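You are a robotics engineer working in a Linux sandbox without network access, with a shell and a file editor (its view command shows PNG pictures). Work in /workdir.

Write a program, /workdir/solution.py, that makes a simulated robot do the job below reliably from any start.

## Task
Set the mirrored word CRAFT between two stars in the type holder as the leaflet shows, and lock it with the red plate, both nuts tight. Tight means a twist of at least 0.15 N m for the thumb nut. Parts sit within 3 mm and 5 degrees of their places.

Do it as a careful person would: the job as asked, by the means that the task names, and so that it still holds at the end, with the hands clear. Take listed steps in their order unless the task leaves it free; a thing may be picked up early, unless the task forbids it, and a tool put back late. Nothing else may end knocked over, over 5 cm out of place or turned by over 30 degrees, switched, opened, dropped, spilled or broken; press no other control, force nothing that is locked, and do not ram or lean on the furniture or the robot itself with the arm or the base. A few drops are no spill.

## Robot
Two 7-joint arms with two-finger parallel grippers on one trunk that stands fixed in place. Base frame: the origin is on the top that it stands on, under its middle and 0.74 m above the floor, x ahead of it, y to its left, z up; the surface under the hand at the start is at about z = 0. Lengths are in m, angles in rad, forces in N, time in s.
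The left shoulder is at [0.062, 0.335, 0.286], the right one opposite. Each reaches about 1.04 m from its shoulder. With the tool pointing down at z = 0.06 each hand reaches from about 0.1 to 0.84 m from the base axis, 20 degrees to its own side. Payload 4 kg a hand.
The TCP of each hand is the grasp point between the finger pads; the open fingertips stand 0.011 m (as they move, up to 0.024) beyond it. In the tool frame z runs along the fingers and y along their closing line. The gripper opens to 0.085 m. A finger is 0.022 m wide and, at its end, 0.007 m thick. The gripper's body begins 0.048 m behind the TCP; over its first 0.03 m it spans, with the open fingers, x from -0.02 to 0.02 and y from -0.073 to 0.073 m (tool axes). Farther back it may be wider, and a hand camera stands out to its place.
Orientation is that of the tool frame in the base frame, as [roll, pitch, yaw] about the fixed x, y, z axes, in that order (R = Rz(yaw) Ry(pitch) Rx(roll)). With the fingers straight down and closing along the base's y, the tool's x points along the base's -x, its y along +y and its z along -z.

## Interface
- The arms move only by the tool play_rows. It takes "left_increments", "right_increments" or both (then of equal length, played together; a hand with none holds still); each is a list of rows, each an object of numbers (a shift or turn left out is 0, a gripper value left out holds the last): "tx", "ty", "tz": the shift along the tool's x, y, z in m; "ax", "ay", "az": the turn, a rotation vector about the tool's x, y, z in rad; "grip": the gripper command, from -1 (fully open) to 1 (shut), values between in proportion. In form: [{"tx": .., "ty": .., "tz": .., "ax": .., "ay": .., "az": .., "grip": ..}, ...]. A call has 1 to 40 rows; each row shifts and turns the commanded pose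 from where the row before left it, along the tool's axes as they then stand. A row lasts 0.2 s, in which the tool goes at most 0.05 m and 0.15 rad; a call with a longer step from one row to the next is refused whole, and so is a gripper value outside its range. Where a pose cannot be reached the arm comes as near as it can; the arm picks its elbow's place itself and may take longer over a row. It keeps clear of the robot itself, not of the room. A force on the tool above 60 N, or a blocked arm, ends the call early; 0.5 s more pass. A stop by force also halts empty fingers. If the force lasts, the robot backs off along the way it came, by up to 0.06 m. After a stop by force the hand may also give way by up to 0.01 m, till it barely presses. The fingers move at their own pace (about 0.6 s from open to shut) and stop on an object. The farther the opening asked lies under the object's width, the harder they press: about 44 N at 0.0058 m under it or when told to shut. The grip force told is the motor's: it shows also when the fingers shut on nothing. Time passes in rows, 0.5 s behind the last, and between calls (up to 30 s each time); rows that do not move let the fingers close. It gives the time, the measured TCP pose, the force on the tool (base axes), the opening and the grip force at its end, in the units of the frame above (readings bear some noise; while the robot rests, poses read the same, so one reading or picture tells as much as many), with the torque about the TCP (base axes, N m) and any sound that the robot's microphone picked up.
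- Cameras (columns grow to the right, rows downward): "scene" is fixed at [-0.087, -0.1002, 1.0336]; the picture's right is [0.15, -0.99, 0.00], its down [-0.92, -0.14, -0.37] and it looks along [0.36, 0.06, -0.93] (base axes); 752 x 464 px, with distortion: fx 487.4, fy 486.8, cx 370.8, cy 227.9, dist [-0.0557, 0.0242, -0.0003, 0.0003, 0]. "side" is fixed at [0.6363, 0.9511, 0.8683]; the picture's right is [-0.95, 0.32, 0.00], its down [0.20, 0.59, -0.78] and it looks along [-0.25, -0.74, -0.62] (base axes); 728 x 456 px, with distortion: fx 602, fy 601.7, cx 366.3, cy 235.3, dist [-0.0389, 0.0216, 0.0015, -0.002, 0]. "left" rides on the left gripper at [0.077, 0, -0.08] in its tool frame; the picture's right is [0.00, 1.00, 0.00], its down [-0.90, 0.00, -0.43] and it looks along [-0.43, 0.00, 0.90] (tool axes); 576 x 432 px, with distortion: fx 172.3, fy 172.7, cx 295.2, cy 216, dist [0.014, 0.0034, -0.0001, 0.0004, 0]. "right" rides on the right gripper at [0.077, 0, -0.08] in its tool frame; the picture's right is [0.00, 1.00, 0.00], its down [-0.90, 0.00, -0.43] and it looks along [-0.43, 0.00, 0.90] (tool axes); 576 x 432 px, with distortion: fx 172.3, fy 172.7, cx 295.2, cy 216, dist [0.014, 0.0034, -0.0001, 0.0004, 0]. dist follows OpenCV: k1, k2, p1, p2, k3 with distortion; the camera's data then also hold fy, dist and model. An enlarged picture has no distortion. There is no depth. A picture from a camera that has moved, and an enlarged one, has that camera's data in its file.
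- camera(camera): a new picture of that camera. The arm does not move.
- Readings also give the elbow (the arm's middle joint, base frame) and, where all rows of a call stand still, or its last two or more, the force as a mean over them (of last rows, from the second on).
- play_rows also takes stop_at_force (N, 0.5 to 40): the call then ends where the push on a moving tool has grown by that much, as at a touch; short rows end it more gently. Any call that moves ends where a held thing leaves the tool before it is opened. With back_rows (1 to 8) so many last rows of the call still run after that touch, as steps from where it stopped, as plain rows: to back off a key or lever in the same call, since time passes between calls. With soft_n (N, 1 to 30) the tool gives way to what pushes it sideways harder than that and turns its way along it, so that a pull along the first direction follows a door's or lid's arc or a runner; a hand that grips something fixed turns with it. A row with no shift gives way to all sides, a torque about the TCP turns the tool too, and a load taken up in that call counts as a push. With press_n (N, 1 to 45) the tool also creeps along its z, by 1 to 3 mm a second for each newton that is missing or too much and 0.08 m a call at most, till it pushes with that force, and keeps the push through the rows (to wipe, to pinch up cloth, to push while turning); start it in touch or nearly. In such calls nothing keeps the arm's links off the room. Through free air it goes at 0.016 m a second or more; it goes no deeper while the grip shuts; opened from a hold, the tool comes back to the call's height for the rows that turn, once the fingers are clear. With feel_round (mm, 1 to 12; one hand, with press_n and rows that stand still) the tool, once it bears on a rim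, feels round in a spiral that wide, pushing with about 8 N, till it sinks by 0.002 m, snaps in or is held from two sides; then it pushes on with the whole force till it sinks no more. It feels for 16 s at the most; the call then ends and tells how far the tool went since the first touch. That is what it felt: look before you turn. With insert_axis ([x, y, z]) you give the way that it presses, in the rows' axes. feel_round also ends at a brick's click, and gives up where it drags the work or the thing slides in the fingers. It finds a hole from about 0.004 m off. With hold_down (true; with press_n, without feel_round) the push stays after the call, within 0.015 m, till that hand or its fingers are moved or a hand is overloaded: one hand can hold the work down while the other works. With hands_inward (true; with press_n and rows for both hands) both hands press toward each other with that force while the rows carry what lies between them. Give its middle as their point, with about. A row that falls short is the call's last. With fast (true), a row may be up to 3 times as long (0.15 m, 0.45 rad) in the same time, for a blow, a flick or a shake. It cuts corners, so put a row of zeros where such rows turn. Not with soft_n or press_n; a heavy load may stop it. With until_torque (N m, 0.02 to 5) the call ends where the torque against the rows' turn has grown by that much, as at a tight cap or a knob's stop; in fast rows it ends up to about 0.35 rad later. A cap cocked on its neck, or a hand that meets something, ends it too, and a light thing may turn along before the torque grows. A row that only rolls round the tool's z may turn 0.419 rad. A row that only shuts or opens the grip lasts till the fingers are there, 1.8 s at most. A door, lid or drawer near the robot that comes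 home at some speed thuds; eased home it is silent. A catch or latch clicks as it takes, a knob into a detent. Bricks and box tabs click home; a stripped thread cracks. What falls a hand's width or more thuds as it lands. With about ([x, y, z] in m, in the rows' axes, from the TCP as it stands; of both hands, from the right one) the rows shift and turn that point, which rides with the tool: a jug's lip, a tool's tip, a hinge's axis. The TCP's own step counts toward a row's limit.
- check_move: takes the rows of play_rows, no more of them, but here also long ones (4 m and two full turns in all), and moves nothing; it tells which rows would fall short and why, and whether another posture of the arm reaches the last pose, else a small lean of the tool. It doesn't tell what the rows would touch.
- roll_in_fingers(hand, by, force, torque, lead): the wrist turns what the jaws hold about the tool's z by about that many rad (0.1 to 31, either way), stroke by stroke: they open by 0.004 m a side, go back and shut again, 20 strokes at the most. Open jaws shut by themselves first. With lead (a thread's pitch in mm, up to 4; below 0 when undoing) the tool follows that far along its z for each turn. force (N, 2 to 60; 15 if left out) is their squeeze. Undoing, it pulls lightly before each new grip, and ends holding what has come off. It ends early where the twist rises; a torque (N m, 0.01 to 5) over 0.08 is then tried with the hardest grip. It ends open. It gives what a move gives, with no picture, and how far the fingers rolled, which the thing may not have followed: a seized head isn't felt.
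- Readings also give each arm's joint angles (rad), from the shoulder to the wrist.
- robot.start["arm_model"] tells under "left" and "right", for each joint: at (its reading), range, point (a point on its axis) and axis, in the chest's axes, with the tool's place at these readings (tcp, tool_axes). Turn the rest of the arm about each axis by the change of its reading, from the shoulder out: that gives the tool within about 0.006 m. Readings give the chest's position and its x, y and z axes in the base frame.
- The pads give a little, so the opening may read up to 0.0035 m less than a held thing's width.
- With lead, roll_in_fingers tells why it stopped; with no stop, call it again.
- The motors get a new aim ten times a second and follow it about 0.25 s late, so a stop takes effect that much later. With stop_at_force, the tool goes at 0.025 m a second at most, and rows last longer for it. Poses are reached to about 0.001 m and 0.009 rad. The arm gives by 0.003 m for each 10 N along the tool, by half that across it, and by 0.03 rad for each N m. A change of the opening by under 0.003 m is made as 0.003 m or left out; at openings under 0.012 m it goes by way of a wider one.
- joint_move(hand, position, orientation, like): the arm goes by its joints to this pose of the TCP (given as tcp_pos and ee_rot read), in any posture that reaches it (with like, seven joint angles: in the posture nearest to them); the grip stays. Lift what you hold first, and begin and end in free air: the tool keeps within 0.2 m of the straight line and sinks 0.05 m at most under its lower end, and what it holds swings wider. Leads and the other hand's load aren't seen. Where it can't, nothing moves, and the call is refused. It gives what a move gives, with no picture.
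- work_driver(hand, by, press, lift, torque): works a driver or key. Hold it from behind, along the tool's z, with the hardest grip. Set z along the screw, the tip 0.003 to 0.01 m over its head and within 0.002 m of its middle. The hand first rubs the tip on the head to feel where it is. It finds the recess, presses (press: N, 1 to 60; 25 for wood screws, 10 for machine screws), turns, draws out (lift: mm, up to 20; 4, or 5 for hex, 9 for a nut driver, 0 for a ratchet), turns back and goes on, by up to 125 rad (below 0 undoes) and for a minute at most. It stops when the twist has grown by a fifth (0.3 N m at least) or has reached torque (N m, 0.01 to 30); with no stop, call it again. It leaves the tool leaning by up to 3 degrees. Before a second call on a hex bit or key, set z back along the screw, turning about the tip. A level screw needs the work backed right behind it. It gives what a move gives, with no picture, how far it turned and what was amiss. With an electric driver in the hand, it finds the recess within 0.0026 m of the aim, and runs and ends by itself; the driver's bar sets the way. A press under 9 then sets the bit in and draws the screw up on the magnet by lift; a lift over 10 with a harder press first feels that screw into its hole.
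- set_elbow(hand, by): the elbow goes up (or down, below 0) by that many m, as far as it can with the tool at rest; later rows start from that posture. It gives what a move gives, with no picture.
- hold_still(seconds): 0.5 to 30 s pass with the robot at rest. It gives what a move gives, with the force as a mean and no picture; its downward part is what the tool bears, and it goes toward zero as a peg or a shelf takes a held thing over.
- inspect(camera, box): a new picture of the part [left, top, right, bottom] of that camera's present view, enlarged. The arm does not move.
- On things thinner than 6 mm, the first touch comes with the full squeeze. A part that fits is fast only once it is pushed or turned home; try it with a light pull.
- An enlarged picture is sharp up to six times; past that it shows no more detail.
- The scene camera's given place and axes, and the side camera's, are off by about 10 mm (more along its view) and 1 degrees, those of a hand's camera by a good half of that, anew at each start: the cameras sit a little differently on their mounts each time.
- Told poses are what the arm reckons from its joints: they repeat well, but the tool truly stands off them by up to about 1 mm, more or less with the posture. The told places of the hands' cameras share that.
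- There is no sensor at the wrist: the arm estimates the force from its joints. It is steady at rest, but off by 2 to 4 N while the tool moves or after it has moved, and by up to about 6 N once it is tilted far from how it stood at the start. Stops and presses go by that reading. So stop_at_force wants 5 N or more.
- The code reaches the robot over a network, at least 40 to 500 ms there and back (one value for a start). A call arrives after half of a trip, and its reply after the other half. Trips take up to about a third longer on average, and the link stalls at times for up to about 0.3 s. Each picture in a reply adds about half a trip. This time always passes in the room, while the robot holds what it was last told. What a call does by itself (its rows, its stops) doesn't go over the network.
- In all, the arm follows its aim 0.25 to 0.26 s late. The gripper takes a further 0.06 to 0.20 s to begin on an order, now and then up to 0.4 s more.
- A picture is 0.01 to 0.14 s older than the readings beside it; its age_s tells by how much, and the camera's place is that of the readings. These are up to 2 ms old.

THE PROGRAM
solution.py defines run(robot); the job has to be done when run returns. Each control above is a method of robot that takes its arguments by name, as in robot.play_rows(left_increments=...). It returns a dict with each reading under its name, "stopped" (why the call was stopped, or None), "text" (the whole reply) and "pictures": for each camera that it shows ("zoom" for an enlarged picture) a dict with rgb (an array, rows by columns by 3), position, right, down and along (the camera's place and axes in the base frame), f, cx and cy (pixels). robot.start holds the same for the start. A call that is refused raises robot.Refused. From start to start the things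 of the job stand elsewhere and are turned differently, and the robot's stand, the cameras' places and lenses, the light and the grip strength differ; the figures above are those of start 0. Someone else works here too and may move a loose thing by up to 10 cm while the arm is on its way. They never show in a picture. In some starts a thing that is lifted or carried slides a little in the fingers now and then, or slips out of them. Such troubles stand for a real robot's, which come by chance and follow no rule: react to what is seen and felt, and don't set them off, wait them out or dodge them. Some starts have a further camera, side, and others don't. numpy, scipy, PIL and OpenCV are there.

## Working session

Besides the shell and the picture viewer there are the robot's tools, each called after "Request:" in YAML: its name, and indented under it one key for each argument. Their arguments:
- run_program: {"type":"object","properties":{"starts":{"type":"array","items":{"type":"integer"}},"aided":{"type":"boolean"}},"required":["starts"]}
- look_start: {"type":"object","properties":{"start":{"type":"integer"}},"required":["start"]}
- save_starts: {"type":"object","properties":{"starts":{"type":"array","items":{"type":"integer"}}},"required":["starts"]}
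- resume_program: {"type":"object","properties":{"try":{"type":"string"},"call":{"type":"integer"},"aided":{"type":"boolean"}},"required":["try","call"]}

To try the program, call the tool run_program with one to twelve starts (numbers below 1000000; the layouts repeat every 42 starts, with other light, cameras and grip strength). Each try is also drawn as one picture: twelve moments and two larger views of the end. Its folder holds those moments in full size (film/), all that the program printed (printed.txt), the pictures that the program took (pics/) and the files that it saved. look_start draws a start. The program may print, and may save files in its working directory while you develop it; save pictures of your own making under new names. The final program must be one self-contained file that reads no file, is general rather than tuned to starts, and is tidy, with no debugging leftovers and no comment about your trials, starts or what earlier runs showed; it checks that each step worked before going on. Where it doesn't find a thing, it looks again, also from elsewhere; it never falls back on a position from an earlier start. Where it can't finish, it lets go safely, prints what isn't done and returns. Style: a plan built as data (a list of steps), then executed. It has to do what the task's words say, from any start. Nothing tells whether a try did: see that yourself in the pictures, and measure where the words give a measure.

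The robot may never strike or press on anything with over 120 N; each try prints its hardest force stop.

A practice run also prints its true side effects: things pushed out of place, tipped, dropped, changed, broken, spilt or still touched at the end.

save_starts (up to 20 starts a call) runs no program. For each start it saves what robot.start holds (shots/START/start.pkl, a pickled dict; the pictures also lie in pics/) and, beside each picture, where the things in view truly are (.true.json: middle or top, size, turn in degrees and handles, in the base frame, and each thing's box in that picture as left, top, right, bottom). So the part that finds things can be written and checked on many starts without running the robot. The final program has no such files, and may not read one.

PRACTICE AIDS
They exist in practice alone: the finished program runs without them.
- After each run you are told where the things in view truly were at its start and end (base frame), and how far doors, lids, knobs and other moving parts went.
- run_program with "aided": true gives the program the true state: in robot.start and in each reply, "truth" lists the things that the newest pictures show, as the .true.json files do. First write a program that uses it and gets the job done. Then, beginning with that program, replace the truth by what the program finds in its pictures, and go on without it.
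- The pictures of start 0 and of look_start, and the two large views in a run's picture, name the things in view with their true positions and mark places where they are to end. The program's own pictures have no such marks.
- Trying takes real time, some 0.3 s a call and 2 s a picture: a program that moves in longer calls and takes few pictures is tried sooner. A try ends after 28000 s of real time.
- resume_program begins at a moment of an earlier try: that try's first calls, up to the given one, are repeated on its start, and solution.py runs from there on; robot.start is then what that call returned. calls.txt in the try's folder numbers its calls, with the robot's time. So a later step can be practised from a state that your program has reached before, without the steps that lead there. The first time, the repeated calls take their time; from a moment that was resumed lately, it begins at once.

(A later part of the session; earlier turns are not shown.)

```bash
cd /workdir/dev; cat p2_arm.py
```

```text
# ---------------------------------------------------------------- moving

DOWN = turn(x=np.pi)
UPPER_ARM, FOREARM, WRIST_TO_TCP = 0.4208, 0.3143, 0.3095
FULL_OPENING = 0.085
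CAMERA = shift(0.077, 0, -0.0814) @ turn(y=np.radians(-25.5)) @ turn(z=np.pi / 2)      # in the tool frame
TRUNK = [cuboid((-48, 48), (-48, 48), (-50, 100), 45), cuboid((-100, 97), (-28, 28), (95, 122)),
         cuboid((-42, 2), (-20, 26), (0, 760), 20), cuboid((-130, 70), (-130, 130), (700, 900))]
TABLE_TOP = cuboid((-2000, 2000), (-2000, 2000), (-100, 0))


class Setback(Exception):
    """Something did not go as planned; the step may be tried afresh."""


def tool_pose(x, y, z, yaw, lean=0.0):
    """The fingers pointing down, the camera's side heading along yaw and raised by lean."""
    return shift(x, y, z) @ turn(z=yaw) @ turn(y=-lean) @ DOWN


def raised(pose, by):
    return shift(z=by) @ pose


def fingertip(opening):
    """How far the fingertips stand beyond the TCP."""
    return np.sqrt(0.0573 ** 2 - (opening / 2 - 0.0054) ** 2) - 0.0331


def rod(start, end, radius):
    along = end - start
    pose = shift(*(start + end) / 2)
    pose[:3, :3] = Rotation.align_vectors([along], [(0, 0, 1)])[0].as_matrix()
    return Solid(pose, np.array([0, 0, np.linalg.norm(along) / 2]), radius)


def gripper_solids(opening):
    """The parts of the gripper that its own camera sees, in the tool frame."""
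    inner, tip = opening / 2 / MM, fingertip(opening) / MM
    solids = [cuboid((-22, 22), (-40, 40), (-85, -55))]
    for side in (-1, 1):
        solids += [cuboid((-12, 12), (side * inner, side * (inner + 16)), (tip - 42, tip + 1)),
                   cuboid((-21, 21), (side * min(inner, 10 + inner / 2), side * (inner + 36)), (-85, tip - 37))]
    return solids


def hand_balls(opening):
    """Balls (x, y, z, radius) that cover fingers, gripper, camera and wrist, in the tool frame."""
    inner, tip = opening / 2 / MM, fingertip(opening) / MM
    balls = [(0, 0, -80, 44), (0, 0, -120, 44), (77, 0, -85, 27), (-45, 0, -95, 24), (55, 0, -135, 40),
             (0, 0, -170, 46), (0, 0, -215, 46), (0, 0, -260, 46), (0, 0, -310, 56)]
    for side in (-1, 1):
        balls += [(x, side * (inner + 4), tip - 4, 4.5) for x in (-7, 0, 7)]
        balls += [(0, side * (inner + 7), tip - 22, 12), (0, side * (inner + 12), tip - 52, 22)]
    return np.array(balls) * MM


def load_balls(solid):
    """Balls that cover a solid, in rows along its length."""
    radius = solid.half.min()
    ranges = [np.linspace(radius - half, half - radius, int(np.ceil(half / 0.012))) for half in solid.half]
    centres = carry(solid.pose, list(product(*ranges)))
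    return np.c_[centres, np.full(len(centres), radius)]


class Arm:
    """One arm with its gripper and camera.

    Ways are planned in postures: the wrist's distance and bearing from the shoulder, the height of
    the TCP, the tool's turn from that bearing, and its lean.
    """

    def __init__(self, cell, side):
        self.cell, self.side = cell, side
        self.outward = 1 if side == "left" else -1
        self.shoulder = np.array([0.06, 0.33 * self.outward, 0.286])
        self.column = rod(self.shoulder * (1, 1, 0), self.shoulder, 0.05)
        self.correction = np.eye(4)     # from the told pose of the camera to its true one
        self.calibrated = False
        self.aim = self.pose            # the commanded pose, which the tool follows in coarse steps
        self.load = None                # the thing in the fingers
        self.hold = None                # its pose in the tool frame
        self.mishaps = []               # poses that it failed to get to

    def reading(self, name):
        return self.cell.readings[f"{self.side}_{name}"]

    @property
    def pose(self):
        pose = shift(*self.reading("tcp_pos"))
        pose[:3, :3] = Rotation.from_euler("xyz", self.reading("ee_rot")).as_matrix()
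        return pose

    @property
    def opening(self):
        return self.reading("grip_width")

    def solids(self, posture=None):
        """The arm as it stands, or would stand in a posture."""
        pose, elbow = self.pose, np.array(self.reading("elbow"))
        if posture is not None:
            (pose,), (elbow,), _ = self.chain(posture[None])
        wrist, palm, eye = carry(pose, [(0, 0, -WRIST_TO_TCP), (0, 0, -0.05), (0.065, 0, -0.1)])
        return [self.column, rod(self.shoulder, elbow, 0.06), rod(elbow, wrist, 0.055), rod(wrist, palm, 0.05),
                rod(palm, eye, 0.045), cuboid((-22, 22), (-75, 75), (-80, 24)).at(pose)]

    # -- reckoning

    def posture(self, pose):
        out = carry(pose, (0, 0, -WRIST_TO_TCP))[:2] - self.shoulder[:2]
        bearing = np.arctan2(out[1], out[0])
        return np.array([np.hypot(*out), bearing, pose[2, 3], wrap(heading(pose @ DOWN) - bearing),
                         np.arctan2(pose[2, 0], -pose[2, 2])])

    def chain(self, postures):
        """Tool poses, elbows and wrists for rows of postures, with the elbow up."""
        radius, bearing, height, spin, lean = postures.T
        poses = np.tile(np.eye(4), (len(postures), 1, 1))
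        poses[:, :3, :3] = Rotation.from_euler("ZY", np.c_[bearing + spin, -lean]).as_matrix() @ DOWN[:3, :3]
        out, up = np.c_[np.cos(bearing), np.sin(bearing), 0 * bearing], np.array([0, 0, 1])
        rise = height + WRIST_TO_TCP * np.cos(lean) - self.shoulder[2]
        wrists = self.shoulder + out * radius[:, None] + up * rise[:, None]
        poses[:, :3, 3] = wrists + WRIST_TO_TCP * poses[:, :3, 2]
        span = np.hypot(radius, rise)
        bend = (UPPER_ARM ** 2 + span ** 2 - FOREARM ** 2) / (2 * UPPER_ARM * span)
        slope = (np.arctan2(rise, radius) + np.arccos(np.clip(bend, -1, 1)))[:, None]
        return poses, self.shoulder + UPPER_ARM * (out * np.cos(slope) + up * np.sin(slope)), wrists

    def pose_at(self, posture):
        return self.chain(np.array([posture]))[0][0]

    def slack(self, postures, solids, balls):
        """For each posture: what is left of the arm's limits, and its distance from each solid."""
        poses, elbows, wrists = self.chain(postures)
        span = np.linalg.norm(wrists - self.shoulder, axis=1)
        forearm = np.einsum("nij,ni->nj", poses[:, :3, :3], wrists - elbows) / FOREARM     # in the tool frame
        roll = wrap(np.arctan2(forearm[:, 1], -forearm[:, 0] + 1e-9) - np.pi + postures[:, 3]) - postures[:, 3]
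        elbow_out = ((elbows - self.shoulder) * (wrists - self.shoulder))[:, :2].sum(1) / postures[:, 0]
        limits = np.c_[span - 0.255, 0.727 - span, forearm[:, 2] + 0.37, (0.98 - forearm[:, 2]) * 0.5,
                       (2.75 - np.abs(roll)) * 0.1, (2.6 - np.abs(postures[:, 1])) * 0.1, elbow_out - 0.06]
        hand = np.einsum("nij,bj->nbi", poses[:, :3, :3], balls[:, :3]) + poses[:, None, :3, 3]
        links = [elbows + share * (end - elbows) for end in (wrists, self.shoulder) for share in (0.15, 0.4, 0.65)]
        centres, radii = np.hstack([hand, np.stack(links, 1)]), np.r_[balls[:, 3], [0.05] * len(links)]
        return limits, np.array([(solid.distance(centres) - radii).min(1) for solid in solids]).T

    def balls(self, opening, load=None, hold=None):
        carried = [load_balls(load.model.solids[0].at(hold))] if load else []
        return np.vstack([hand_balls(opening), *carried])

    def strain(self, poses, obstacles, balls):
        """How awkward the worst of these poses is for the arm; infinite if one is out of the question."""
        solids, berths = zip(*obstacles)
        limits, gaps = self.slack(np.array([self.posture(pose) for pose in poses]), solids, balls)
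        room = (gaps / berths).min()
        failures = sum(any(near(mishap, pose, 0.03, 0.2) for pose in poses) for mishap in self.mishaps)
        if limits.min() < 0 or room < 0.25 or failures > 1:
            return np.inf
        return 2 * max(0, 1 - room) + np.maximum(0, 1 - limits.min(0) / 0.06).sum() + 3 * failures

    def failure(self, goal, what):
        """The setback to raise when a goal is not got to; such poses are shunned from then on."""
        self.mishaps.append(goal)
        return Setback(f"the {self.side} arm {what}")

    def ways(self, goal):
        """Free ways to the goal, the shortest first, each as finely spaced postures."""
        start, end = self.posture(self.pose), self.posture(goal)
        roll = self.reading("joint angles")[6] * self.outward
        start[3] = wrap(start[3] + roll) - roll
        solids, berths = zip(*self.cell.obstacles(self), (TABLE_TOP, 0.02))
        balls = self.balls(self.opening, self.load, self.hold)
        wanted = np.r_[np.zeros(7), berths]
        allowed = np.minimum(wanted, np.hstack(self.slack(np.array([start, end]), solids, balls)).min(0)) - 0.001
        low, high = np.minimum(start, end), np.maximum(start, end)
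        low, high = low - (0.15, 0.4, 0, 0.8, 0.1), high + (0.15, 0.4, 0.3, 0.8, 0.1)
        random = np.random.default_rng(0)
        routes = [np.array([start, *random.uniform(low, high, (stops, 5)), end]) for stops in [0] + [1, 2] * 400]
        lengths = [np.linalg.norm(np.diff(route, axis=0) * (1, 0.5, 2, 0.12, 0.3), axis=1) for route in routes]
        for route, legs in sorted(zip(routes, lengths), key=lambda pair: pair[1].sum()):
            way = np.vstack([np.linspace(a, b, int(leg / 0.012) + 2) for a, b, leg in zip(route, route[1:], legs)])
            if (np.hstack(self.slack(way, solids, balls)) >= allowed).all():
                yield way

    # -- moving

    def rows(self, poses):
        """The rows that lead through the poses."""
        steps = (step_between(a, b) for a, b in zip([self.aim, *poses], poses))
        return [dict(zip(("tx", "ty", "tz", "ax", "ay", "az"), map(float, step))) for step in steps]

    def call(self, control, aim=None, **arguments):
        """Use a control of the robot that is to end at the aim, and notice if the load has gone."""
        try:
            reply = getattr(self.cell.robot, control)(**arguments)
        except self.cell.robot.Refused as refusal:
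            raise Setback(f"the robot refused {control}: {refusal}") from refusal
        self.cell.readings.update(reply)
        miss = np.ones(6) if aim is None or reply["stopped"] else step_between(aim, self.pose)
        self.aim = aim @ nudge(0.3 * miss) if (np.abs(miss) < (0.004,) * 3 + (0.03,) * 3).all() else self.pose
        if self.load:
            self.load.pose = self.pose @ self.hold
            if self.opening < 0.008:
                lost, self.load = self.load, None
                self.cell.forget(lost)
                raise Setback(f"the {lost.model.name} slipped out of the fingers")
        return reply

    def play(self, poses, **options):
        """Go through poses that are a row apart; tells whether that was stopped."""
        parts = (poses[k:k + 40] for k in range(0, len(poses), 40))
        return any(self.call("play_rows", part[-1], **{f"{self.side}_increments": self.rows(part)}, **options)["stopped"]
                   for part in parts)

    def paced(self, way, goal):
        """Poses along a way, a row apart."""
        poses = self.chain(way)[0]
        shifts = np.linalg.norm(np.diff(poses[:, :3, 3], axis=0), axis=1)
        turns = np.hypot(np.diff(way[:, 1] + way[:, 3]), np.diff(way[:, 4]))
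        effort = np.r_[0, np.cumsum(np.maximum(shifts / (0.022 if self.load else 0.045), turns / 0.125) + 1e-6)]
        marks = np.linspace(0, effort[-1], int(effort[-1]) + 2)[1:-1]
        postures = np.array([np.interp(marks, effort, column) for column in way.T]).T
        return [*(self.chain(postures)[0] if len(marks) else []), goal]

    def travel(self, goal):
        """Go to the goal through free air."""
        for way in islice(self.ways(goal), 4):
            poses = self.paced(way, goal)
            sample = poses[::-max(2, len(poses) // 39 + 1)][::-1]
            reply = self.cell.robot.check_move(**{f"{self.side}_increments": self.rows(sample)})
            if "fall short" not in reply["text"]:
                if self.play(poses) or not near(self.pose, goal, 0.01, 0.06):
                    raise self.failure(goal, "did not get where it was sent")
                return
        raise self.failure(goal, "finds no free way")

    def straight(self, goal, pace=0.015, **options):
        """Go to the goal in a straight line, pace m a row; tells whether it was stopped."""
        start, step = self.aim, step_between(self.aim, goal)
        count = int(max(np.linalg.norm(step[:3]) / pace, np.linalg.norm(step[3:]) / 0.1)) + 1
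        stopped = self.play([start @ nudge(step * (k + 1) / count) for k in range(count)], **options)
        if not stopped and not near(self.pose, goal, 0.005, 0.06):
            raise self.failure(goal, "falls short")
        return stopped

    def untwist(self):
        """If the shoulder is turned over, where its first joint soon runs out, bring it to its usual side."""
        if self.reading("joint angles")[1] < 0:
            posture = np.r_[0.4, self.posture(self.pose)[1:3], 0, 0]
            goal = self.pose_at(posture)
            self.call("joint_move", goal, hand=self.side, position=goal[:3, 3].tolist(),
                      orientation=Rotation.from_matrix(goal[:3, :3]).as_euler("xyz").tolist(),
                      like=[-self.outward * float(posture[1]), 0.3, 0, 1.55, 0, 1.3, 0])

    def settle(self, goal, tolerance):
        """Close in on the goal till it is met within the tolerances for the six parts of a step."""
        for _ in range(4):
            if (np.abs(step_between(self.pose, goal)) < tolerance).all():
                return
            self.straight(goal)

    def grip(self, opening):
        command = float(np.clip(1 - 2 * opening / FULL_OPENING, -1, 1))
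        self.call("play_rows", self.aim, **{f"{self.side}_increments": [{"grip": command}]})

    # -- looking

    def look(self, points=None, past_load=True):
        """A view from the hand, enlarged on the points if any are given; None if they are out of its sight."""
        if points is None:
            picture = self.cell.robot.camera(camera=self.side)["pictures"][self.side]
        else:
            lens = View(self.cell.robot.start["pictures"][self.side])
            size = np.array(lens.rgb.shape[1::-1])
            pixels = lens.pixels(points, self.pose @ CAMERA @ self.correction)
            low, high = np.clip(pixels.min(0), 0, size), np.clip(pixels.max(0), 0, size)
            if (high - low).min() < 2:
                return None
            box = np.ceil(size * max(1 / 6, *(high - low) / size))
            corner = np.clip(np.round((low + high - box) / 2), 0, size - box)
            picture = self.cell.robot.inspect(camera=self.side, box=[int(n) for n in (*corner, *corner + box)])
            picture = picture["pictures"]["zoom"]
        view = View(picture, self.correction).without(self.load.solids() if self.load and past_load else [])
        return view.without(replace(solid, radius=0.001 if self.calibrated else 0.003).at(view.told @ inverse(CAMERA))
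                            for solid in gripper_solids(self.opening))
```

```bash
cd /workdir/dev; cat p3_cell.py
```

```text
# ---------------------------------------------------------------- knowing where things are

SURVEY_HEIGHT = 0.32
CALIBRATION_VIEWS = ((0, 0.04, 0, 0.2), (-1.5, 0.04, 0.04, 0.085), (0, 0.077, 0, 0.08), (0, 0, 0, 0.075),
                     (1.5, 0.04, -0.04, 0.085))     # the tool's turn, and the block ahead of, beside and below it
FLAT = (0.003, 0.003, 0.0005, 0.002, 0.002, 0.1)        # how far a fit may move a thing that stands on the table
LEVEL = (0.003, 0.003, 0.0015, 0.002, 0.002, 0.1)       # ... a long one, whose size tells its height
ASKEW = (0.003, 0.003, 0.004, 0.05, 0.05, 0.1)          # ... one that may stand on something else
ROUGHLY = (0.005, 0.005, 0.008, 0.01, 0.01, 0.05)       # ... one seen from afar
UNSURE = (0.01, 0.01, 0.012, 0.015, 0.015, 0.1)         # ... one seen by a camera that is not calibrated
GRIPPED = (0.002, 0.0003, 0.0001, 0.002, 0.003, 0.01)   # ... one between the fingers
SLIPPED = (0.003, 0.0003, 0.003, 0.002, 0.05, 0.01)     # ... one that has slid between them


@dataclass(eq=False)
class Thing:
    model: Model
    pose: np.ndarray
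    seat: np.ndarray = None     # its pose in the holder's frame, once it has been put there
    astray: bool = False        # whether it has to be found anew
    in_sight: bool = False      # whether the last look at the holder showed it in its seat

    def solids(self):
        return [solid.at(self.pose) for solid in self.model.solids]

    def surroundings(self, margin):
        """Corners of a box round a small thing, for aiming a camera."""
        return replace(self.model.solids[0], radius=margin).at(self.pose).corners()


def solids_of(things):
    return [solid for thing in things for solid in thing.solids()]


def distance(pose, solids):
    return min((solid.distance(pose[:3, 3]) for solid in solids), default=np.inf)


def small_places(view):
    """Where there seem to be blocks, nuts or other small things."""
    places = [place for model, least in ((SPOT, 0.4), (NUT, 0.5))
              for place in spots(view, model, upright(view.pose, 0), 0.6, least)]
    return [place for place in places if view.shows(raised(place, 0.015)[:3, 3]).all()]


def face_edges(model):
    """The edges that still show when a block has neighbours."""
    return model.edges[model.edges[:, 13] == 0]


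class Cell:
    """The robot and what it knows of the things round it."""

    def __init__(self, robot):
        self.robot = robot
        self.readings = dict(robot.start)
        self.arms = [Arm(self, "left"), Arm(self, "right")]
        self.active = None
        self.things = []

    def all(self, model):
        return [thing for thing in self.things if thing.model is model and not thing.astray]

    def one(self, model):
        return next(iter(self.all(model)), None)

    def loose(self, model):
        return [thing for thing in self.all(model) if thing.seat is None]

    def seated(self):
        return [thing for thing in self.things if thing.seat is not None]

    def forget(self, thing):
        self.things.remove(thing)

    def other(self, arm):
        return self.arms[arm is self.arms[0]]

    def fixtures(self, arm):
        """What stays where it is, each solid with the berth that it is to be given."""
        fixed = [(solid, 0.025) for solid in (*TRUNK, arm.column)]
        for leaflet in self.all(LEAFLET):
            fixed += [(solid, 0.03) for solid in leaflet.solids()] + [(WALL.at(leaflet.pose), 0.05)]
        return fixed

    def obstacles(self, arm, ignore=(), other_parked=False):
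        other = self.other(arm)
        things = [thing for thing in self.things if thing not in (arm.load, *ignore) and thing.model is not LEAFLET]
        return (self.fixtures(arm) + [(solid, 0.008) for solid in solids_of(things)]
                + [(solid, 0.05) for solid in other.solids(self.parking(other) if other_parked else None)])

    def parking(self, arm):
        """A posture out of the other arm's way and well clear of the wall."""
        postures = np.array([(radius, bearing * arm.outward, height, 0, 0) for bearing in (0.9, 0.6, 0.3, 0, -0.3)
                             for radius, height in ((0.36, 0.2), (0.41, 0.33), (0.3, 0.13))])
        solids, berths = zip(*self.fixtures(arm))
        room = (arm.slack(postures, solids, hand_balls(FULL_OPENING))[1] / berths).min(1)
        return postures[np.argmax(np.minimum(room, 1.5))]

    def park(self, arm):
        pose = arm.pose_at(self.parking(arm))
        if not near(arm.pose, pose, 0.02, 0.03):
            arm.travel(pose)

    def use(self, arm):
        """Make room for the arm, and have its camera ready for measuring."""
        self.park(self.other(arm))
        self.active = arm
        if not arm.calibrated:
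            self.calibrate(arm)

    # -- finding

    def note(self, model, pose):
        """Record where one of the large things is; what is seated in the holder goes with it."""
        large = Thing(model, pose)
        mistaken = [spot for spot in self.all(SPOT) if distance(spot.pose, large.solids()) < 0.015]
        self.things = [thing for thing in self.things if thing.model is not model and thing not in mistaken] + [large]
        for thing in self.seated() if model is HOLDER else ():
            thing.pose = pose @ thing.seat

    def holder_look(self):
        """The holder's model with what is seated in it painted on; plate and glyphs stand in for covered edges."""
        seated = sorted(self.seated(), key=lambda thing: thing.model is not PLATE)
        layers = [([carry(thing.seat, np.c_[line, np.zeros(len(line))] * MM)[:, :2] / MM for line in lines], colour)
                  for thing in seated for lines, colour in thing.model.paint]
        look = replace(HOLDER, paint=HOLDER.paint + layers, window=(60, 30 if layers else HOLDER_TOP, 384, 84))
        if seated and seated[0].model is PLATE:
            flanks = HOLDER.edges[np.abs(HOLDER.edges[:, 1]) > 0.027]
            outline = PLATE.edges[(np.abs(PLATE.edges[:, :2]) > (0.1, 0.02)).any(1)]
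            glyphs = [moved(face_edges(thing.model), thing.seat) for thing in seated if thing.model.name in BLOCKS]
            look.edges = np.vstack([flanks, moved(outline, seated[0].seat), *glyphs])
        return look

    def all_views(self):
        """A new view from each camera, with the hands left out."""
        for name in sorted({"scene", "side"} & set(self.robot.start["pictures"])):
            view = View(self.robot.camera(camera=name)["pictures"][name])
            yield view.without(solid for arm in self.arms for solid in arm.solids()[3:])
        for arm in self.arms:
            yield arm.look().without(self.other(arm).solids())

    def find_leaflet(self, view):
        """Seek the leaflet, which stands ahead of the robot or to one side and faces the work."""
        stands = [turn(z=angle) @ shift(y=distance) for angle in np.radians(np.arange(-200, 21, 10))
                  for distance in np.arange(0.25, 0.8, 0.1)]
        score, pose = best_match(view, LEAFLET, stands, np.array([0.75, 0.12]), 0.008)
        for _ in range(2):
            score, pose = best_match(view, LEAFLET, turned(pose, 0.21, 0.03), 0.03, 0.004)
        return score, pose

    def in_work_area(self, points):
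        in_reach = [np.linalg.norm(points[..., :2] - arm.shoulder[:2], axis=-1) < 1.02 for arm in self.arms]
        before_wall = [WALL.at(leaflet.pose).distance(points) > 0.04 for leaflet in self.all(LEAFLET)]
        return np.all([in_reach[0] | in_reach[1], points[..., 0] > -0.08, *before_wall], axis=0)

    def find_large(self, arm, view, model, height):
        """Seek the holder or the plate in a wide view, and make sure of it in an enlarged one."""
        for _ in range(2):
            score, pose = search(view, model, upright(view.pose, height), 0.55, 0.005)
            whole = [replace(solid, radius=0.02).at(pose) for solid in model.solids]
            close = arm.look(np.vstack([solid.corners() for solid in whole])) if score > 0.55 else None
            if close is None:
                return None
            score, pose = search(close, model, pose, 0.02, 0.003, span=0.3)
            pose, support, _ = fit([close], model.edges, pose, ROUGHLY, 0.006)
            if score > 0.6 and support > 0.55:
                return upright(pose, height)
            view = view.without(whole)

    def table_view(self, arm):
        """A wide view from the hand, cut down to the table; the leaflet's place is improved from it."""
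        view = arm.look().without(TRUNK[:3] + [arm.column] + self.other(arm).solids())
        score, pose = self.find_leaflet(view)
        if score > (0.6 if self.all(LEAFLET) else 0.42):
            self.note(LEAFLET, pose)
        return view.without(solids_of(self.all(LEAFLET))).within(self.in_work_area)

    def scan(self, arm):
        """Take in all that the arm's camera sees from where it is."""
        view = self.table_view(arm)
        for model, height in ((PLATE, REST_TOP * MM), (HOLDER, 0)):
            if not self.all(model):
                pose = self.find_large(arm, view, self.holder_look() if model is HOLDER else model, height)
                if pose is not None:
                    self.note(model, pose)
            view = view.without(solids_of(self.loose(model)))
        if self.all(PLATE) and not self.all(REST):
            self.note(REST, upright(self.one(PLATE).pose, 0))
        if self.seated() and not self.all(HOLDER):
            return
        view = view.without(solids_of(self.all(REST) + self.seated()))
        places = small_places(view)
        for thing in [thing for model in SMALL for thing in self.loose(model) if thing is not arm.load]:
            gone = thing.model is SPOT or all(apart(place, thing.pose) > 0.02 for place in places)
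            if gone and view.shows(thing.surroundings(0.01)).all():
                self.forget(thing)
        for place in places:
            if distance(place, solids_of(self.things)) > 0.01:
                thing = self.recognise(arm, place)
                if distance(thing.pose, solids_of(self.things)) > (0.03 if thing.model is SPOT else 0.004):
                    self.things.append(thing)

    def recognise(self, arm, place):
        """The small thing that stands about there; a mere spot if it is none of the known kinds."""
        best = Thing(SPOT, upright(place, 0)), 1.3
        view = arm.look(best[0].surroundings(0.015))
        for model in (NUT, *BLOCKS.values()) if view else ():
            score, pose = search(view, model, upright(place, 0), 0.026, 0.001)
            if score < 0.6:
                continue
            if model is BLOCKS["*"]:
                corners = np.vstack([replace(solid, radius=-0.0015).corners() for solid in model.solids])
                pose = min(turned(pose, 2 * np.pi, 2 * np.pi / 5), key=lambda pose: view.paleness(carry(pose, corners)))
            spread = np.multiply(FLAT if arm.calibrated else UNSURE, (1, 1, 1, 1, 1, model is not NUT))
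            found, support, _ = fit([view], model.edges, pose, spread, 0.005 if model is NUT else 0.002)
            if score + support > best[1]:
                best = Thing(model, upright(found, 0)), score + support
        return best[0]

    def viewpoints(self, arms):
        """Arms and poses from which, taken together, the whole table is seen."""
        for x, y, spin in ((0.44, 0.17, 1.6), (0.58, 0.1, 1.6), (0.3, 0, 0), (0.42, 0.02, -1.4), (0.47, 0.36, 0)):
            for arm in arms:
                pose = tool_pose(x, y * arm.outward, SURVEY_HEIGHT, spin * arm.outward)
                if arm.strain([pose], self.obstacles(arm, other_parked=True), hand_balls(FULL_OPENING)) < np.inf:
                    yield arm, pose

    def survey(self, enough, arms=None):
        """Look round with the hands, from one place after another, till enough is known."""
        for arm, pose in self.viewpoints(arms or self.arms):
            self.use(arm)
            arm.travel(pose)
            self.scan(arm)
            if enough():
                return
        raise Setback("not everything that is needed can be found")

    # -- measuring

    def calibration_poses(self, arm, place):
        """(strain, pose) for views of a place from high and low, and from several sides."""
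        obstacles, balls = self.obstacles(arm, other_parked=True), hand_balls(FULL_OPENING)
        facing = shift(*place[:3, 3]) @ turn(z=arm.posture(place @ DOWN)[1])
        for spin, ahead, aside, z in CALIBRATION_VIEWS:
            poses = {extra: facing @ turn(z=spin + extra) @ shift(-ahead, aside, z) @ DOWN
                     for extra in (0, -0.6, 0.6, -1.2, 1.2)}
            yield min(((arm.strain([pose], obstacles, balls) + abs(extra), pose) for extra, pose in poses.items()),
                      key=first)

    def calibration_block(self, arm):
        """A block that the arm can look at from all sides: one that is known, or else one that it finds."""
        def by_ease(things):
            costs = [sum(map(first, self.calibration_poses(arm, thing.pose))) + apart(thing.pose, arm.pose)
                     for thing in things]
            return [things[k] for k in np.argsort(costs) if costs[k] < np.inf]

        for thing in by_ease([thing for thing in self.things if thing.model.name in BLOCKS]):
            return thing
        for _, pose in self.viewpoints([arm]):
            arm.travel(pose)
            for spot in by_ease([Thing(SPOT, place) for place in small_places(self.table_view(arm))]):
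                thing = self.recognise(arm, spot.pose)
                if thing.model.name in BLOCKS:
                    return thing
        raise Setback(f"the {arm.side} hand finds no block to calibrate its camera on")

    def calibrate(self, arm):
        """Find how the camera truly sits on the hand, from several views of one block."""
        thing, marks, step = self.calibration_block(arm), [], np.zeros(9)

        def block(step):
            return thing.pose @ nudge([*step[6:8], 0, 0, 0, step[8]])

        def misses(step):
            return [m.misses(block(step), m.view.told @ nudge(step[:6])) for m in marks]

        for k in range(len(CALIBRATION_VIEWS)):
            arm.travel(list(self.calibration_poses(arm, block(step)))[k][1])
            view = arm.look(Thing(thing.model, block(step)).surroundings(0.015))
            score, guess = search(view, thing.model, block(step), 0.025, 0.001, span=0.6)
            _, support, seen = fit([view], face_edges(thing.model), guess, UNSURE)
            if score < 0.5 or support < 0.6:
                if thing in self.loose(thing.model):
                    self.forget(thing)
                raise Setback(f"block {thing.model.name} is no longer where it was")
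            marks += seen
            for tolerance in (0.01, 0.001, 0.0002):
                step = least_misses(lambda change: np.concatenate(misses(change)),
                                    np.array([0.008] * 3 + [0.012] * 3 + [0.02, 0.02, 0.1]), tolerance, step)
            arm.correction = nudge(step[:6])
        if agreement(marks, misses(step)) < 0.75:
            raise Setback("the views for calibrating the camera do not agree")
        arm.calibrated = True

    def close_ups(self, arm, pose, stretches, past_load=True):
        """Enlarged views of stretches (mm) along the holder or the plate."""
        boxes = (cuboid(stretch, (-32, 32), (0, 12)).at(pose).corners() for stretch in stretches)
        return [view for view in (arm.look(box, past_load) for box in boxes) if view is not None]

    def measure_plate(self, arm):
        """Measure the plate where it lies loose."""
        plate = self.one(PLATE)
        score, pose = search(arm.look(), PLATE, plate.pose, 0.03, 0.002, span=0.6)
        views = self.close_ups(arm, pose, ((-125, -20), (20, 125))) if score > 0.6 else []
        fits = [fit(views, PLATE.edges, pose, ASKEW, 0.005)] if views else []
        if not fits or fits[0][1] < 0.5:
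            self.forget(plate)
            raise Setback("the plate is no longer where it was")
        plate.pose = fits[0][0]

    def measure_holder(self, arm):
        """Measure the holder and all that is seated in it; tells whether it was about where it was thought to be."""
        holder = self.one(HOLDER)
        views = self.close_ups(arm, raised(holder.pose, HOLDER_TOP * MM), ((-126, -45), (-40, 40), (45, 126)))
        edges, fits = self.holder_look().edges, [(holder.pose, 0)]
        standing = [thing for thing in self.seated() if thing.model is not PLATE]
        covering = [thing for thing in standing if thing.model is NUT or self.loose(PLATE) == self.all(PLATE)]
        for along, span in ((0, 0.0015), (0, 0.005), (-0.006, 0.005), (0.006, 0.005)) if views else ():
            start = holder.pose @ shift(along)
            covered = [solid.at(start @ thing.seat) for thing in covering for solid in thing.model.solids]
            fits.append(fit([view.without(covered) for view in views], edges, start, LEVEL, span)[:2])
            if fits[-1][1] > 0.7:
                break
        pose, support = max(fits, key=lambda f: f[1])
        if support < 0.45:
            holder.astray = True
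            return False
        self.note(HOLDER, upright(pose, 0))
        for thing in standing:
            self.measure_seat(thing, views)
        return True

    def measure_seat(self, thing, views):
        covered = solids_of(nut for nut in self.seated() if nut.model is NUT and nut is not thing)
        views = [view.without(covered) for view in views]
        spread = np.multiply(FLAT, (1, 1, 0, 0, 0, thing.model is not NUT))
        pose, support, _ = fit(views, face_edges(thing.model), thing.pose, spread)
        thing.in_sight = support > 0.5
        if thing.in_sight:
            thing.pose, thing.seat = pose, inverse(self.one(HOLDER).pose) @ pose

    def measure_load(self, arm):
        """Measure how the load sits between the fingers."""
        load = arm.load
        if load.model is PLATE:
            views, guess = self.close_ups(arm, load.pose, ((-125, -20), (20, 125)), past_load=False), load.pose
        else:
            views = [arm.look(load.surroundings(0.006), past_load=False)]
            guess = search(views[0], load.model, load.pose, 0.008, 0.001, span=0.01)[1]
        fits = []
        for start, spread, span in ((load.pose, GRIPPED, 0.0012), (load.pose, SLIPPED, 0.003), (guess, SLIPPED, 0.005)):
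            spread = np.multiply(spread, (1, 1, 1, 1, 1, load.model is not NUT))
            fits.append(fit(views, load.model.edges, start, spread, span)[:2])
            if fits[-1][1] > 0.75:
                break
        pose, support = max(fits, key=lambda f: f[1])
        if support < 0.5:
            raise Setback(f"the {load.model.name} cannot be made out in the fingers")
        load.pose, arm.hold = pose, inverse(arm.pose) @ pose
```

```bash
cd /workdir/dev; cat p4_job.py
```

```text
# ---------------------------------------------------------------- handling things

ATTEMPTS = 6            # for each step
HOVER = 0.05            # how high the underside of a load travels over the table
TOUCH = 8               # the force (N) that ends a guarded move
TIGHT = 0.16            # the twist (N m) that a nut has to resist
ROUND_NUT = 0.033       # the opening at which the fingers swing freely round a nut
RETRIES = [shift(x * MM, y * MM) for x, y in ((0, 0), (0, 0), (0, 0.8), (0, -0.8), (0.8, 0), (-0.8, 0))]
LOOSELY = (0.0008, 0.0008, 0.001, 0.012, 0.012, 0.012)
CLOSELY = (0.0005, 0.0004, 0.001, 0.008, 0.008, 0.008)


@dataclass
class Grip:
    """A way to hold a thing."""
    pose: np.ndarray    # of the tool, in the thing's frame
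    width: float
    final: bool         # whether the thing can be put in its place from this grip
    cost: float


def grip_at(width, tips, yaw, lean, final, along=0):
    """A grip with the lowest corner of the fingertips at a given height (mm) on the thing."""
    height = tips + 8 * np.cos(lean) + 11 * abs(np.sin(lean))
    pose = tool_pose(along * MM, 0, height * MM, yaw, lean) @ shift(z=0.008 - fingertip(width * MM))
    return Grip(pose, width * MM, final, 2 * abs(lean) + 3 * (not final))


def grips_for(model):
    leans = np.radians([0, 8, 16, 24, 32, 40, 48, -8, -16, -24])
    if model is PLATE:
        return [grip_at(PLATE_WIDTH, 1.5, yaw, lean, abs(lean) < 0.3) for yaw in (0, np.pi) for lean in leans[:4]]
    if model is NUT:
        return [grip_at(NUT_WIDTH, 3, yaw, lean, lean == 0) for yaw in np.arange(12) * np.pi / 6 for lean in leans]
    width = BLOCK_WIDTH[model.name]
    clear_of_neighbour = (22 - width) / 2 + 1
    return ([grip_at(BLOCK_BODY, 12, yaw, 0, True, clear_of_neighbour) for yaw in (0, np.pi)]
            + [grip_at(width if k % 2 else BLOCK_BODY, 11, k * np.pi / 2, lean, False)
               for k in range(4) for lean in leans])


def hovering(tool, height=HOVER):
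    """The pose drawn back along the fingers till it is about that much higher."""
    return tool @ shift(z=-height / max(-tool[2, 2], 0.7))


def overviews(cell, tool, model):
    """Poses, turned like the tool, from which the holder is in view past a load of that kind."""
    middle = upright(cell.one(HOLDER).pose, 0.14)
    lean = cell.arms[0].posture(tool)[4]
    level = tool_pose(*middle[:3, 3], heading(tool @ DOWN))
    offsets = [shift(y=side * 0.065) for side in (-1, 1)] if model is PLATE else [shift(-0.042)]
    return [level @ offset @ turn(y=lean) for offset in offsets]


def best_overview(cell, arm, tool, model, obstacles, balls):
    return min(((arm.strain([pose], obstacles, balls), pose) for pose in overviews(cell, tool, model)),
               key=first)


def picking_strain(cell, arm, thing, pose, grip):
    tool = pose @ grip.pose
    obstacles = cell.obstacles(arm, [thing], other_parked=True)
    balls = arm.balls(grip.width + 0.014, thing if thing.model is not PLATE else None, inverse(grip.pose))
    return arm.strain([hovering(tool, height) for height in (0, HOVER / 2, HOVER)], obstacles, balls)


def placing_strain(cell, arm, thing, grip, seat):
    tool = cell.one(HOLDER).pose @ seat @ grip.pose
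    obstacles = cell.obstacles(arm, cell.things, other_parked=True)
    balls = arm.balls(grip.width, thing, inverse(grip.pose))
    return (arm.strain([tool, raised(tool, HOVER)], obstacles, balls)
            + 0.5 * best_overview(cell, arm, tool, thing.model, obstacles, balls)[0])


def direct_options(cell, thing, pose, seats):
    """(cost, arm, grip, seat) for each way to take the thing from the pose straight to its place."""
    for arm in cell.arms:
        placings = {}
        for grip in (grip for grip in grips_for(thing.model) if grip.final):
            cost = picking_strain(cell, arm, thing, pose, grip) + grip.cost + 0.6 * (arm is not cell.active)
            for seat in seats if cost < np.inf else []:
                key = (seat @ grip.pose).round(4).tobytes()
                if key not in placings:
                    placings[key] = placing_strain(cell, arm, thing, grip, seat)
                if placings[key] < np.inf:
                    yield cost + placings[key], arm, grip, seat


def free_spots(cell, arm, thing, grip):
    """(strain, pose) for clear places on the table where the arm can set the thing down, the nearest first."""
    solids = solids_of(other for other in cell.things if other is not thing) + TRUNK
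    room = 0.055 + thing.model.solids[0].half[0]
    places = [shift(x, y) for x in np.arange(0.18, 0.64, 0.03) for y in np.arange(-0.27, 0.28, 0.03)]
    for place in sorted(places, key=lambda place: apart(place, thing.pose)):
        if distance(place, solids) > room:
            for pose in turned(place @ turn(z=heading(thing.pose)), 2 * np.pi, np.pi / 4):
                strain = picking_strain(cell, arm, thing, pose, grip)
                if strain < np.inf:
                    yield strain, pose


def choose(cell, model, seats):
    """The best way on for a loose thing of this kind: (thing, arm, grip, goal).

    The goal is one of the seats, or, if the grip is not a final one, a spot from where a final one works.
    """
    options = [(cost, thing, arm, grip, seat) for thing in cell.loose(model)
               for cost, arm, grip, seat in direct_options(cell, thing, thing.pose, seats)]
    if not options:
        picks = [(picking_strain(cell, arm, thing, thing.pose, grip) + grip.cost, thing, arm, grip)
                 for thing in cell.loose(model) for arm in cell.arms for grip in grips_for(model)]
        for cost, thing, arm, grip in sorted(picks, key=first)[:4]:
            for strain, pose in islice(free_spots(cell, arm, thing, grip), 400) if cost < np.inf else ():
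                onward = min((option[0] for option in direct_options(cell, thing, pose, seats)), default=np.inf)
                if onward < np.inf:
                    options.append((cost + strain + onward, thing, arm, replace(grip, final=False), pose))
                    if strain + onward < 1:
                        break
            if options:
                break
    if not options:
        raise Setback(f"no way is found to bring the {model.name} to its place")
    return min(options, key=first)[1:]


def approach(cell, arm, thing, grip):
    """Hover over the thing and measure it; tells whether it is as it was thought to be."""
    expected = thing.pose
    arm.grip(grip.width + 0.014)
    arm.travel(hovering(expected @ grip.pose))
    if thing.model is PLATE:
        cell.measure_plate(arm)
    else:
        found = cell.recognise(arm, expected)
        if found.model is not thing.model:
            cell.forget(thing)
            cell.things.append(found)
            return False
        thing.pose = found.pose if thing.model is not NUT else shift(*found.pose[:3, 3] - expected[:3, 3]) @ expected
    return near(thing.pose, expected, 0.015, 0.2)


def descend(arm, tool, name):
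    """Bring the open fingers down round a thing."""
    if apart(arm.pose, hovering(tool)) > 0.03:
        arm.travel(hovering(tool))
    arm.straight(hovering(tool, 0.024))
    arm.settle(hovering(tool, 0.024), LOOSELY)
    if arm.straight(tool, 0.004, stop_at_force=TOUCH):
        raise arm.failure(tool, f"met something on its way down to the {name}")


def take(arm, thing, grip):
    descend(arm, thing.pose @ grip.pose, thing.model.name)
    arm.grip(0)
    if not -0.0045 < arm.opening - grip.width < 0.002:
        raise Setback(f"the fingers did not close on the {thing.model.name}")
    hold = inverse(arm.pose) @ thing.pose
    arm.load, arm.hold = thing, shift(y=-hold[1, 3]) @ hold
    arm.straight(hovering(arm.aim), 0.01)


def release(arm):
    arm.load = None
    arm.grip(min(arm.opening + 0.012, FULL_OPENING))
    arm.straight(hovering(arm.aim))


def put_down(arm, pose):
    tool = pose @ inverse(arm.hold)
    arm.travel(hovering(tool))
    if not arm.straight(hovering(tool, 0.006), 0.004, stop_at_force=TOUCH):
        arm.straight(raised(tool, -0.001), 0.001, stop_at_force=TOUCH)
    arm.load.pose = upright(arm.load.pose, 0)
    release(arm)


def fetch(cell, model, seats):
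    """Get a thing of this kind into a grip from which it can be seated.  Gives the arm and the seat."""
    for _ in range(6):
        if not (cell.loose(model) and cell.all(HOLDER)):
            cell.survey(lambda: cell.loose(model) and cell.all(HOLDER))
        thing, arm, grip, goal = choose(cell, model, seats)
        cell.use(arm)
        if approach(cell, arm, thing, grip):
            take(arm, thing, grip)
            if grip.final:
                return arm, goal
            put_down(arm, goal)
    raise Setback(f"the {model.name} cannot be got hold of")


def view_holder(cell, arm, tool):
    """Measure the holder from over it, with the tool turned about as given."""
    for _ in range(3):
        balls = arm.balls(arm.opening, arm.load, arm.hold)
        arm.travel(best_overview(cell, arm, tool, arm.load and arm.load.model, cell.obstacles(arm), balls)[1])
        if cell.measure_holder(arm):
            return
        cell.survey(lambda: cell.all(HOLDER), [arm])
    raise Setback("the holder does not stay where it is")


def lower_onto(cell, arm, seat, mouth):
    """Bring the load down into its seat; mouth is how high over that it is still free.  Gives the height left."""
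    def goal(height):
        return raised(cell.one(HOLDER).pose @ seat @ inverse(arm.hold), height)

    above = HOVER - seat[2, 3]
    arm.travel(goal(above))
    arm.settle(goal(above), LOOSELY)
    if not arm.straight(goal(mouth), 0.004, stop_at_force=TOUCH):
        arm.settle(goal(mouth), CLOSELY)
        arm.straight(goal(0), 0.0015, stop_at_force=TOUCH)
    return arm.pose[2, 3] - goal(0)[2, 3]


def leave_seated(cell, arm, seat):
    """Let the load go in its seat."""
    thing = arm.load
    thing.seat, thing.pose = seat, cell.one(HOLDER).pose @ seat
    release(arm)
    return thing


def sits_well(thing, seat):
    miss = np.abs(step_between(seat, thing.seat))
    return thing.in_sight and miss[:2].max() < 0.002 and miss[5] < 0.07


def nut_seat(end, height):
    return shift(end * STUD_X * MM, 0, height * MM)


def turning_tool(cell, end, height, yaw):
    """The tool's pose round a nut whose underside is at that height (mm) on its stud."""
    return cell.one(HOLDER).pose @ nut_seat(end, height) @ grip_at(NUT_WIDTH, 3.5, yaw, 0, True).pose


def turning_options(cell, end):
    """(cost, arm, yaw, swing) for each range in which a wrist can swing to and fro over the stud."""
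    yaws, balls = np.arange(24) * np.pi / 12, hand_balls(0.04)
    for arm in cell.arms:
        obstacles = cell.obstacles(arm, cell.seated() + cell.all(HOLDER), other_parked=True)
        tools = [turning_tool(cell, end, PLATE_TOP, yaw) for yaw in yaws]
        strains = np.array([arm.strain([tool, raised(tool, HOVER)], obstacles, balls) for tool in tools])
        for start, steps in product(range(len(yaws)), (10, 8, 6, 4)):
            spin = arm.posture(tools[start - steps // 2])[3]
            cost = strains[start - np.arange(steps + 1)].max() + 0.2 * abs(spin) - 0.15 * steps
            if cost < np.inf:
                yield cost + 0.6 * (arm is not cell.active), arm, yaws[start], yaws[steps]


# ---------------------------------------------------------------- the steps

def block_seat(index):
    """Where a block belongs: the row starts at the holder's free end."""
    widths = [BLOCK_WIDTH[glyph] for glyph in WORD[::-1]]
    play = (SLOT_ROOM - sum(widths)) / 2 if index == len(WORD) - 1 else 0
    return shift((sum(widths[:index]) + widths[index] / 2 + play - SLOT_ROOM / 2) * MM, 0, SLOT_FLOOR * MM)


def locate_leaflet(cell):
    """The leaflet and the wall behind it are what the arms have to keep clear of."""
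    for arm in cell.arms:
        arm.straight(raised(arm.pose, SURVEY_HEIGHT - arm.pose[2, 3]), 0.03)
        arm.untwist()
    for bearing in (None, 0.2, -0.1, -0.4):
        for arm in cell.arms if bearing else ():
            arm.travel(arm.pose_at([0.4, bearing * arm.outward, SURVEY_HEIGHT, 0, 0.3]))
        score, pose = max(map(cell.find_leaflet, cell.all_views()), key=first)
        if score > 0.42:
            return cell.note(LEAFLET, pose)
    raise Setback("the leaflet cannot be found")


def locate_parts(cell):
    needed = [BLOCKS[glyph] for glyph in WORD] + [HOLDER, PLATE, NUT, NUT]
    cell.survey(lambda: all(len(cell.all(model)) >= needed.count(model) for model in needed))


def set_block(cell, index):
    model, seat = BLOCKS[WORD[::-1][index]], block_seat(index)
    arm, _ = fetch(cell, model, [seat])
    half = BLOCK_WIDTH[model.name] / 2 * MM
    for offset in RETRIES:
        view_holder(cell, arm, cell.one(HOLDER).pose @ seat @ inverse(arm.hold))
        cell.measure_load(arm)
        row_end = max([-SLOT_ROOM / 2 * MM] + [thing.seat[0, 3] + thing.model.solids[0].half[0] for thing in cell.seated()])
        play = min(0.002, (SLOT_ROOM / 2 * MM - row_end) / 2 - half)
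        entry = shift(row_end + play + half - seat[0, 3], 0, 0.0005) @ seat
        left = lower_onto(cell, arm, offset @ entry, (HOLDER_TOP - SLOT_FLOOR + 2) * MM)
        if left < 0.004:
            break
        arm.straight(raised(arm.pose, 0.03))
    else:
        raise Setback(f"block {model.name} does not go into the slot")
    if index < len(WORD) - 1:
        slide = cell.one(HOLDER).pose[:3, 0] * (seat[0, 3] - entry[0, 3] - 0.0003)
        arm.straight(shift(*slide) @ raised(arm.aim, max(left, 0)), 0.001, stop_at_force=TOUCH)
    block = leave_seated(cell, arm, seat)
    view_holder(cell, arm, arm.pose)
    if not sits_well(block, seat):
        block.seat = None
        raise Setback(f"block {model.name} does not sit in its place")


def lay_plate(cell):
    seats = [shift(z=HOLDER_TOP * MM) @ turn(z=yaw) for yaw in (0, np.pi)]
    arm, seat = fetch(cell, PLATE, seats)
    for offset in RETRIES:
        view_holder(cell, arm, cell.one(HOLDER).pose @ seat @ inverse(arm.hold))
        cell.measure_load(arm)
        if lower_onto(cell, arm, offset @ seat, (STUD_TOP - HOLDER_TOP + 4) * MM) < 0.003:
            break
        arm.straight(raised(arm.pose, 0.03))
    else:
        raise Setback("the plate does not go down over the studs")
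    leave_seated(cell, arm, seat)
    view_holder(cell, arm, arm.pose)


def start_nut(cell, end):
    seats = [nut_seat(end, THREAD_TOP + 0.5) @ turn(z=yaw) for yaw in np.arange(12) * np.pi / 6]
    arm, seat = fetch(cell, NUT, seats)
    for offset in RETRIES:
        view_holder(cell, arm, cell.one(HOLDER).pose @ seat @ inverse(arm.hold))
        cell.measure_load(arm)
        if lower_onto(cell, arm, offset @ seat, (STUD_TOP - THREAD_TOP + 2) * MM) < 0.002:
            break
        arm.straight(raised(arm.pose, 0.03))
    else:
        raise Setback("the nut does not go onto the stud")
    leave_seated(cell, arm, nut_seat(end, THREAD_TOP))


def tighten_nut(cell, end):
    """Run the nut down with a light grip till it resists, then turn it with the full squeeze till the fingers slip."""
    nut = min((thing for thing in cell.seated() if thing.model is NUT), key=lambda nut: -end * nut.seat[0, 3])
    _, arm, yaw, swing = min(turning_options(cell, end), key=first, default=[None] * 4)
    if arm is None:
        raise Setback("there is no room to turn the nut")

    def tool(yaw, drop=0.0):
        return turning_tool(cell, end, nut.seat[2, 3] / MM - drop, yaw)

    def swing_wrist(start, stop, drop=0.0):
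        shares = np.linspace(0, 1, int(abs(stop - start) / 0.35) + 2)
        if arm.play([tool(start + (stop - start) * share, drop * share) for share in shares]):
            raise Setback("the wrist is hindered from turning the nut")
        nut.seat = raised(nut.seat, -drop * MM)

    cell.use(arm)
    arm.grip(ROUND_NUT)
    view_holder(cell, arm, tool(yaw))
    descend(arm, tool(yaw), "nut")
    while (way_down := nut.seat[2, 3] / MM - PLATE_TOP) > 0.2:
        arm.grip((NUT_WIDTH - 1.8) * MM)
        if arm.opening < (NUT_WIDTH - 1.3) * MM:
            raise Setback("the nut is not between the fingers")
        swing_wrist(yaw, yaw - swing, min(PITCH * swing / (2 * np.pi), way_down))
        arm.grip(ROUND_NUT)
        swing_wrist(yaw - swing, yaw)
    for _ in range(int(25 / swing)):
        reply = arm.call("roll_in_fingers", hand=arm.side, by=swing - 0.2, torque=TIGHT, lead=PITCH)
        swing_wrist(yaw - step_between(tool(yaw), arm.pose)[5], yaw)
        if "torque asked" in (reply["stopped"] or ""):
            break
    else:
        raise Setback("the nut does not get tight")
    arm.grip(0)
    arm.straight(tool(yaw - 1))
    arm.grip(ROUND_NUT)
    arm.straight(raised(arm.aim, 0.02))
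    arm.grip(0.012)
    arm.straight(raised(arm.aim, -0.016), 0.002, stop_at_force=6)
    underside = arm.pose[2, 3] - fingertip(arm.opening) - NUT_TOP * MM
    arm.straight(raised(arm.aim, 0.04))
    if underside > (PLATE_TOP + 2) * MM:
        nut.seat[2, 3] = underside
        raise Setback("the nut is stuck above the plate")


def let_go(cell):
    """Get the fingers up and empty; a load is set down on a clear spot."""
    for arm in cell.arms:
        if not arm.load and arm.opening < 0.06:
            arm.grip(arm.opening + 0.012)
        if arm.pose[2, 3] < 0.08:
            arm.straight(hovering(arm.pose, 0.085 - arm.pose[2, 3]))
        if arm.load:
            grip = Grip(inverse(arm.hold), arm.opening, False, 0)
            places = islice(free_spots(cell, arm, arm.load, grip), 100)
            put_down(arm, min(places, key=first, default=(0, upright(arm.load.pose, 0)))[1])


def recover(cell):
    """After a setback, let go and take a fresh look from over the place."""
    let_go(cell)
    arm = cell.active
    if arm and arm.calibrated:
        above = tool_pose(*arm.pose[:2, 3], 0.22, heading(arm.pose @ DOWN))
        if arm.strain([above], cell.obstacles(arm), arm.balls(arm.opening)) < np.inf:
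            arm.travel(above)
            cell.scan(arm)


def stand_clear(cell):
    let_go(cell)
    for arm in sorted(cell.arms, key=lambda arm: arm is not cell.active):
        cell.park(arm)


PLAN = [
    ("find the leaflet", locate_leaflet),
    ("find the parts", locate_parts),
    *((f"set block {index + 1}, {glyph}", set_block, index) for index, glyph in enumerate(WORD[::-1])),
    ("lay the plate on", lay_plate),
    ("put a nut on the stud at the free end", start_nut, -1),
    ("tighten the nut at the free end", tighten_nut, -1),
    ("put a nut on the stud at the handle", start_nut, 1),
    ("tighten the nut at the handle", tighten_nut, 1),
    ("take the hands away", stand_clear),
]


def carry_out(cell, title, action, *arguments):
    """Do a step, trying afresh after setbacks; tells whether it got done."""
    for attempt in range(ATTEMPTS):
        try:
            if attempt:
                recover(cell)
            action(cell, *arguments)
        except Setback as setback:
            print(f"Setback in '{title}': {setback}")
        else:
            print(f"Done: {title}")
            return True
    return False


def run(robot):
    cell = Cell(robot)
    for number, step in enumerate(PLAN):
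        if not carry_out(cell, *step):
            carry_out(cell, *PLAN[-1])
            print("Not done:", "; ".join(title for title, *_ in PLAN[number:-1] or PLAN[-1:]))
            return
```

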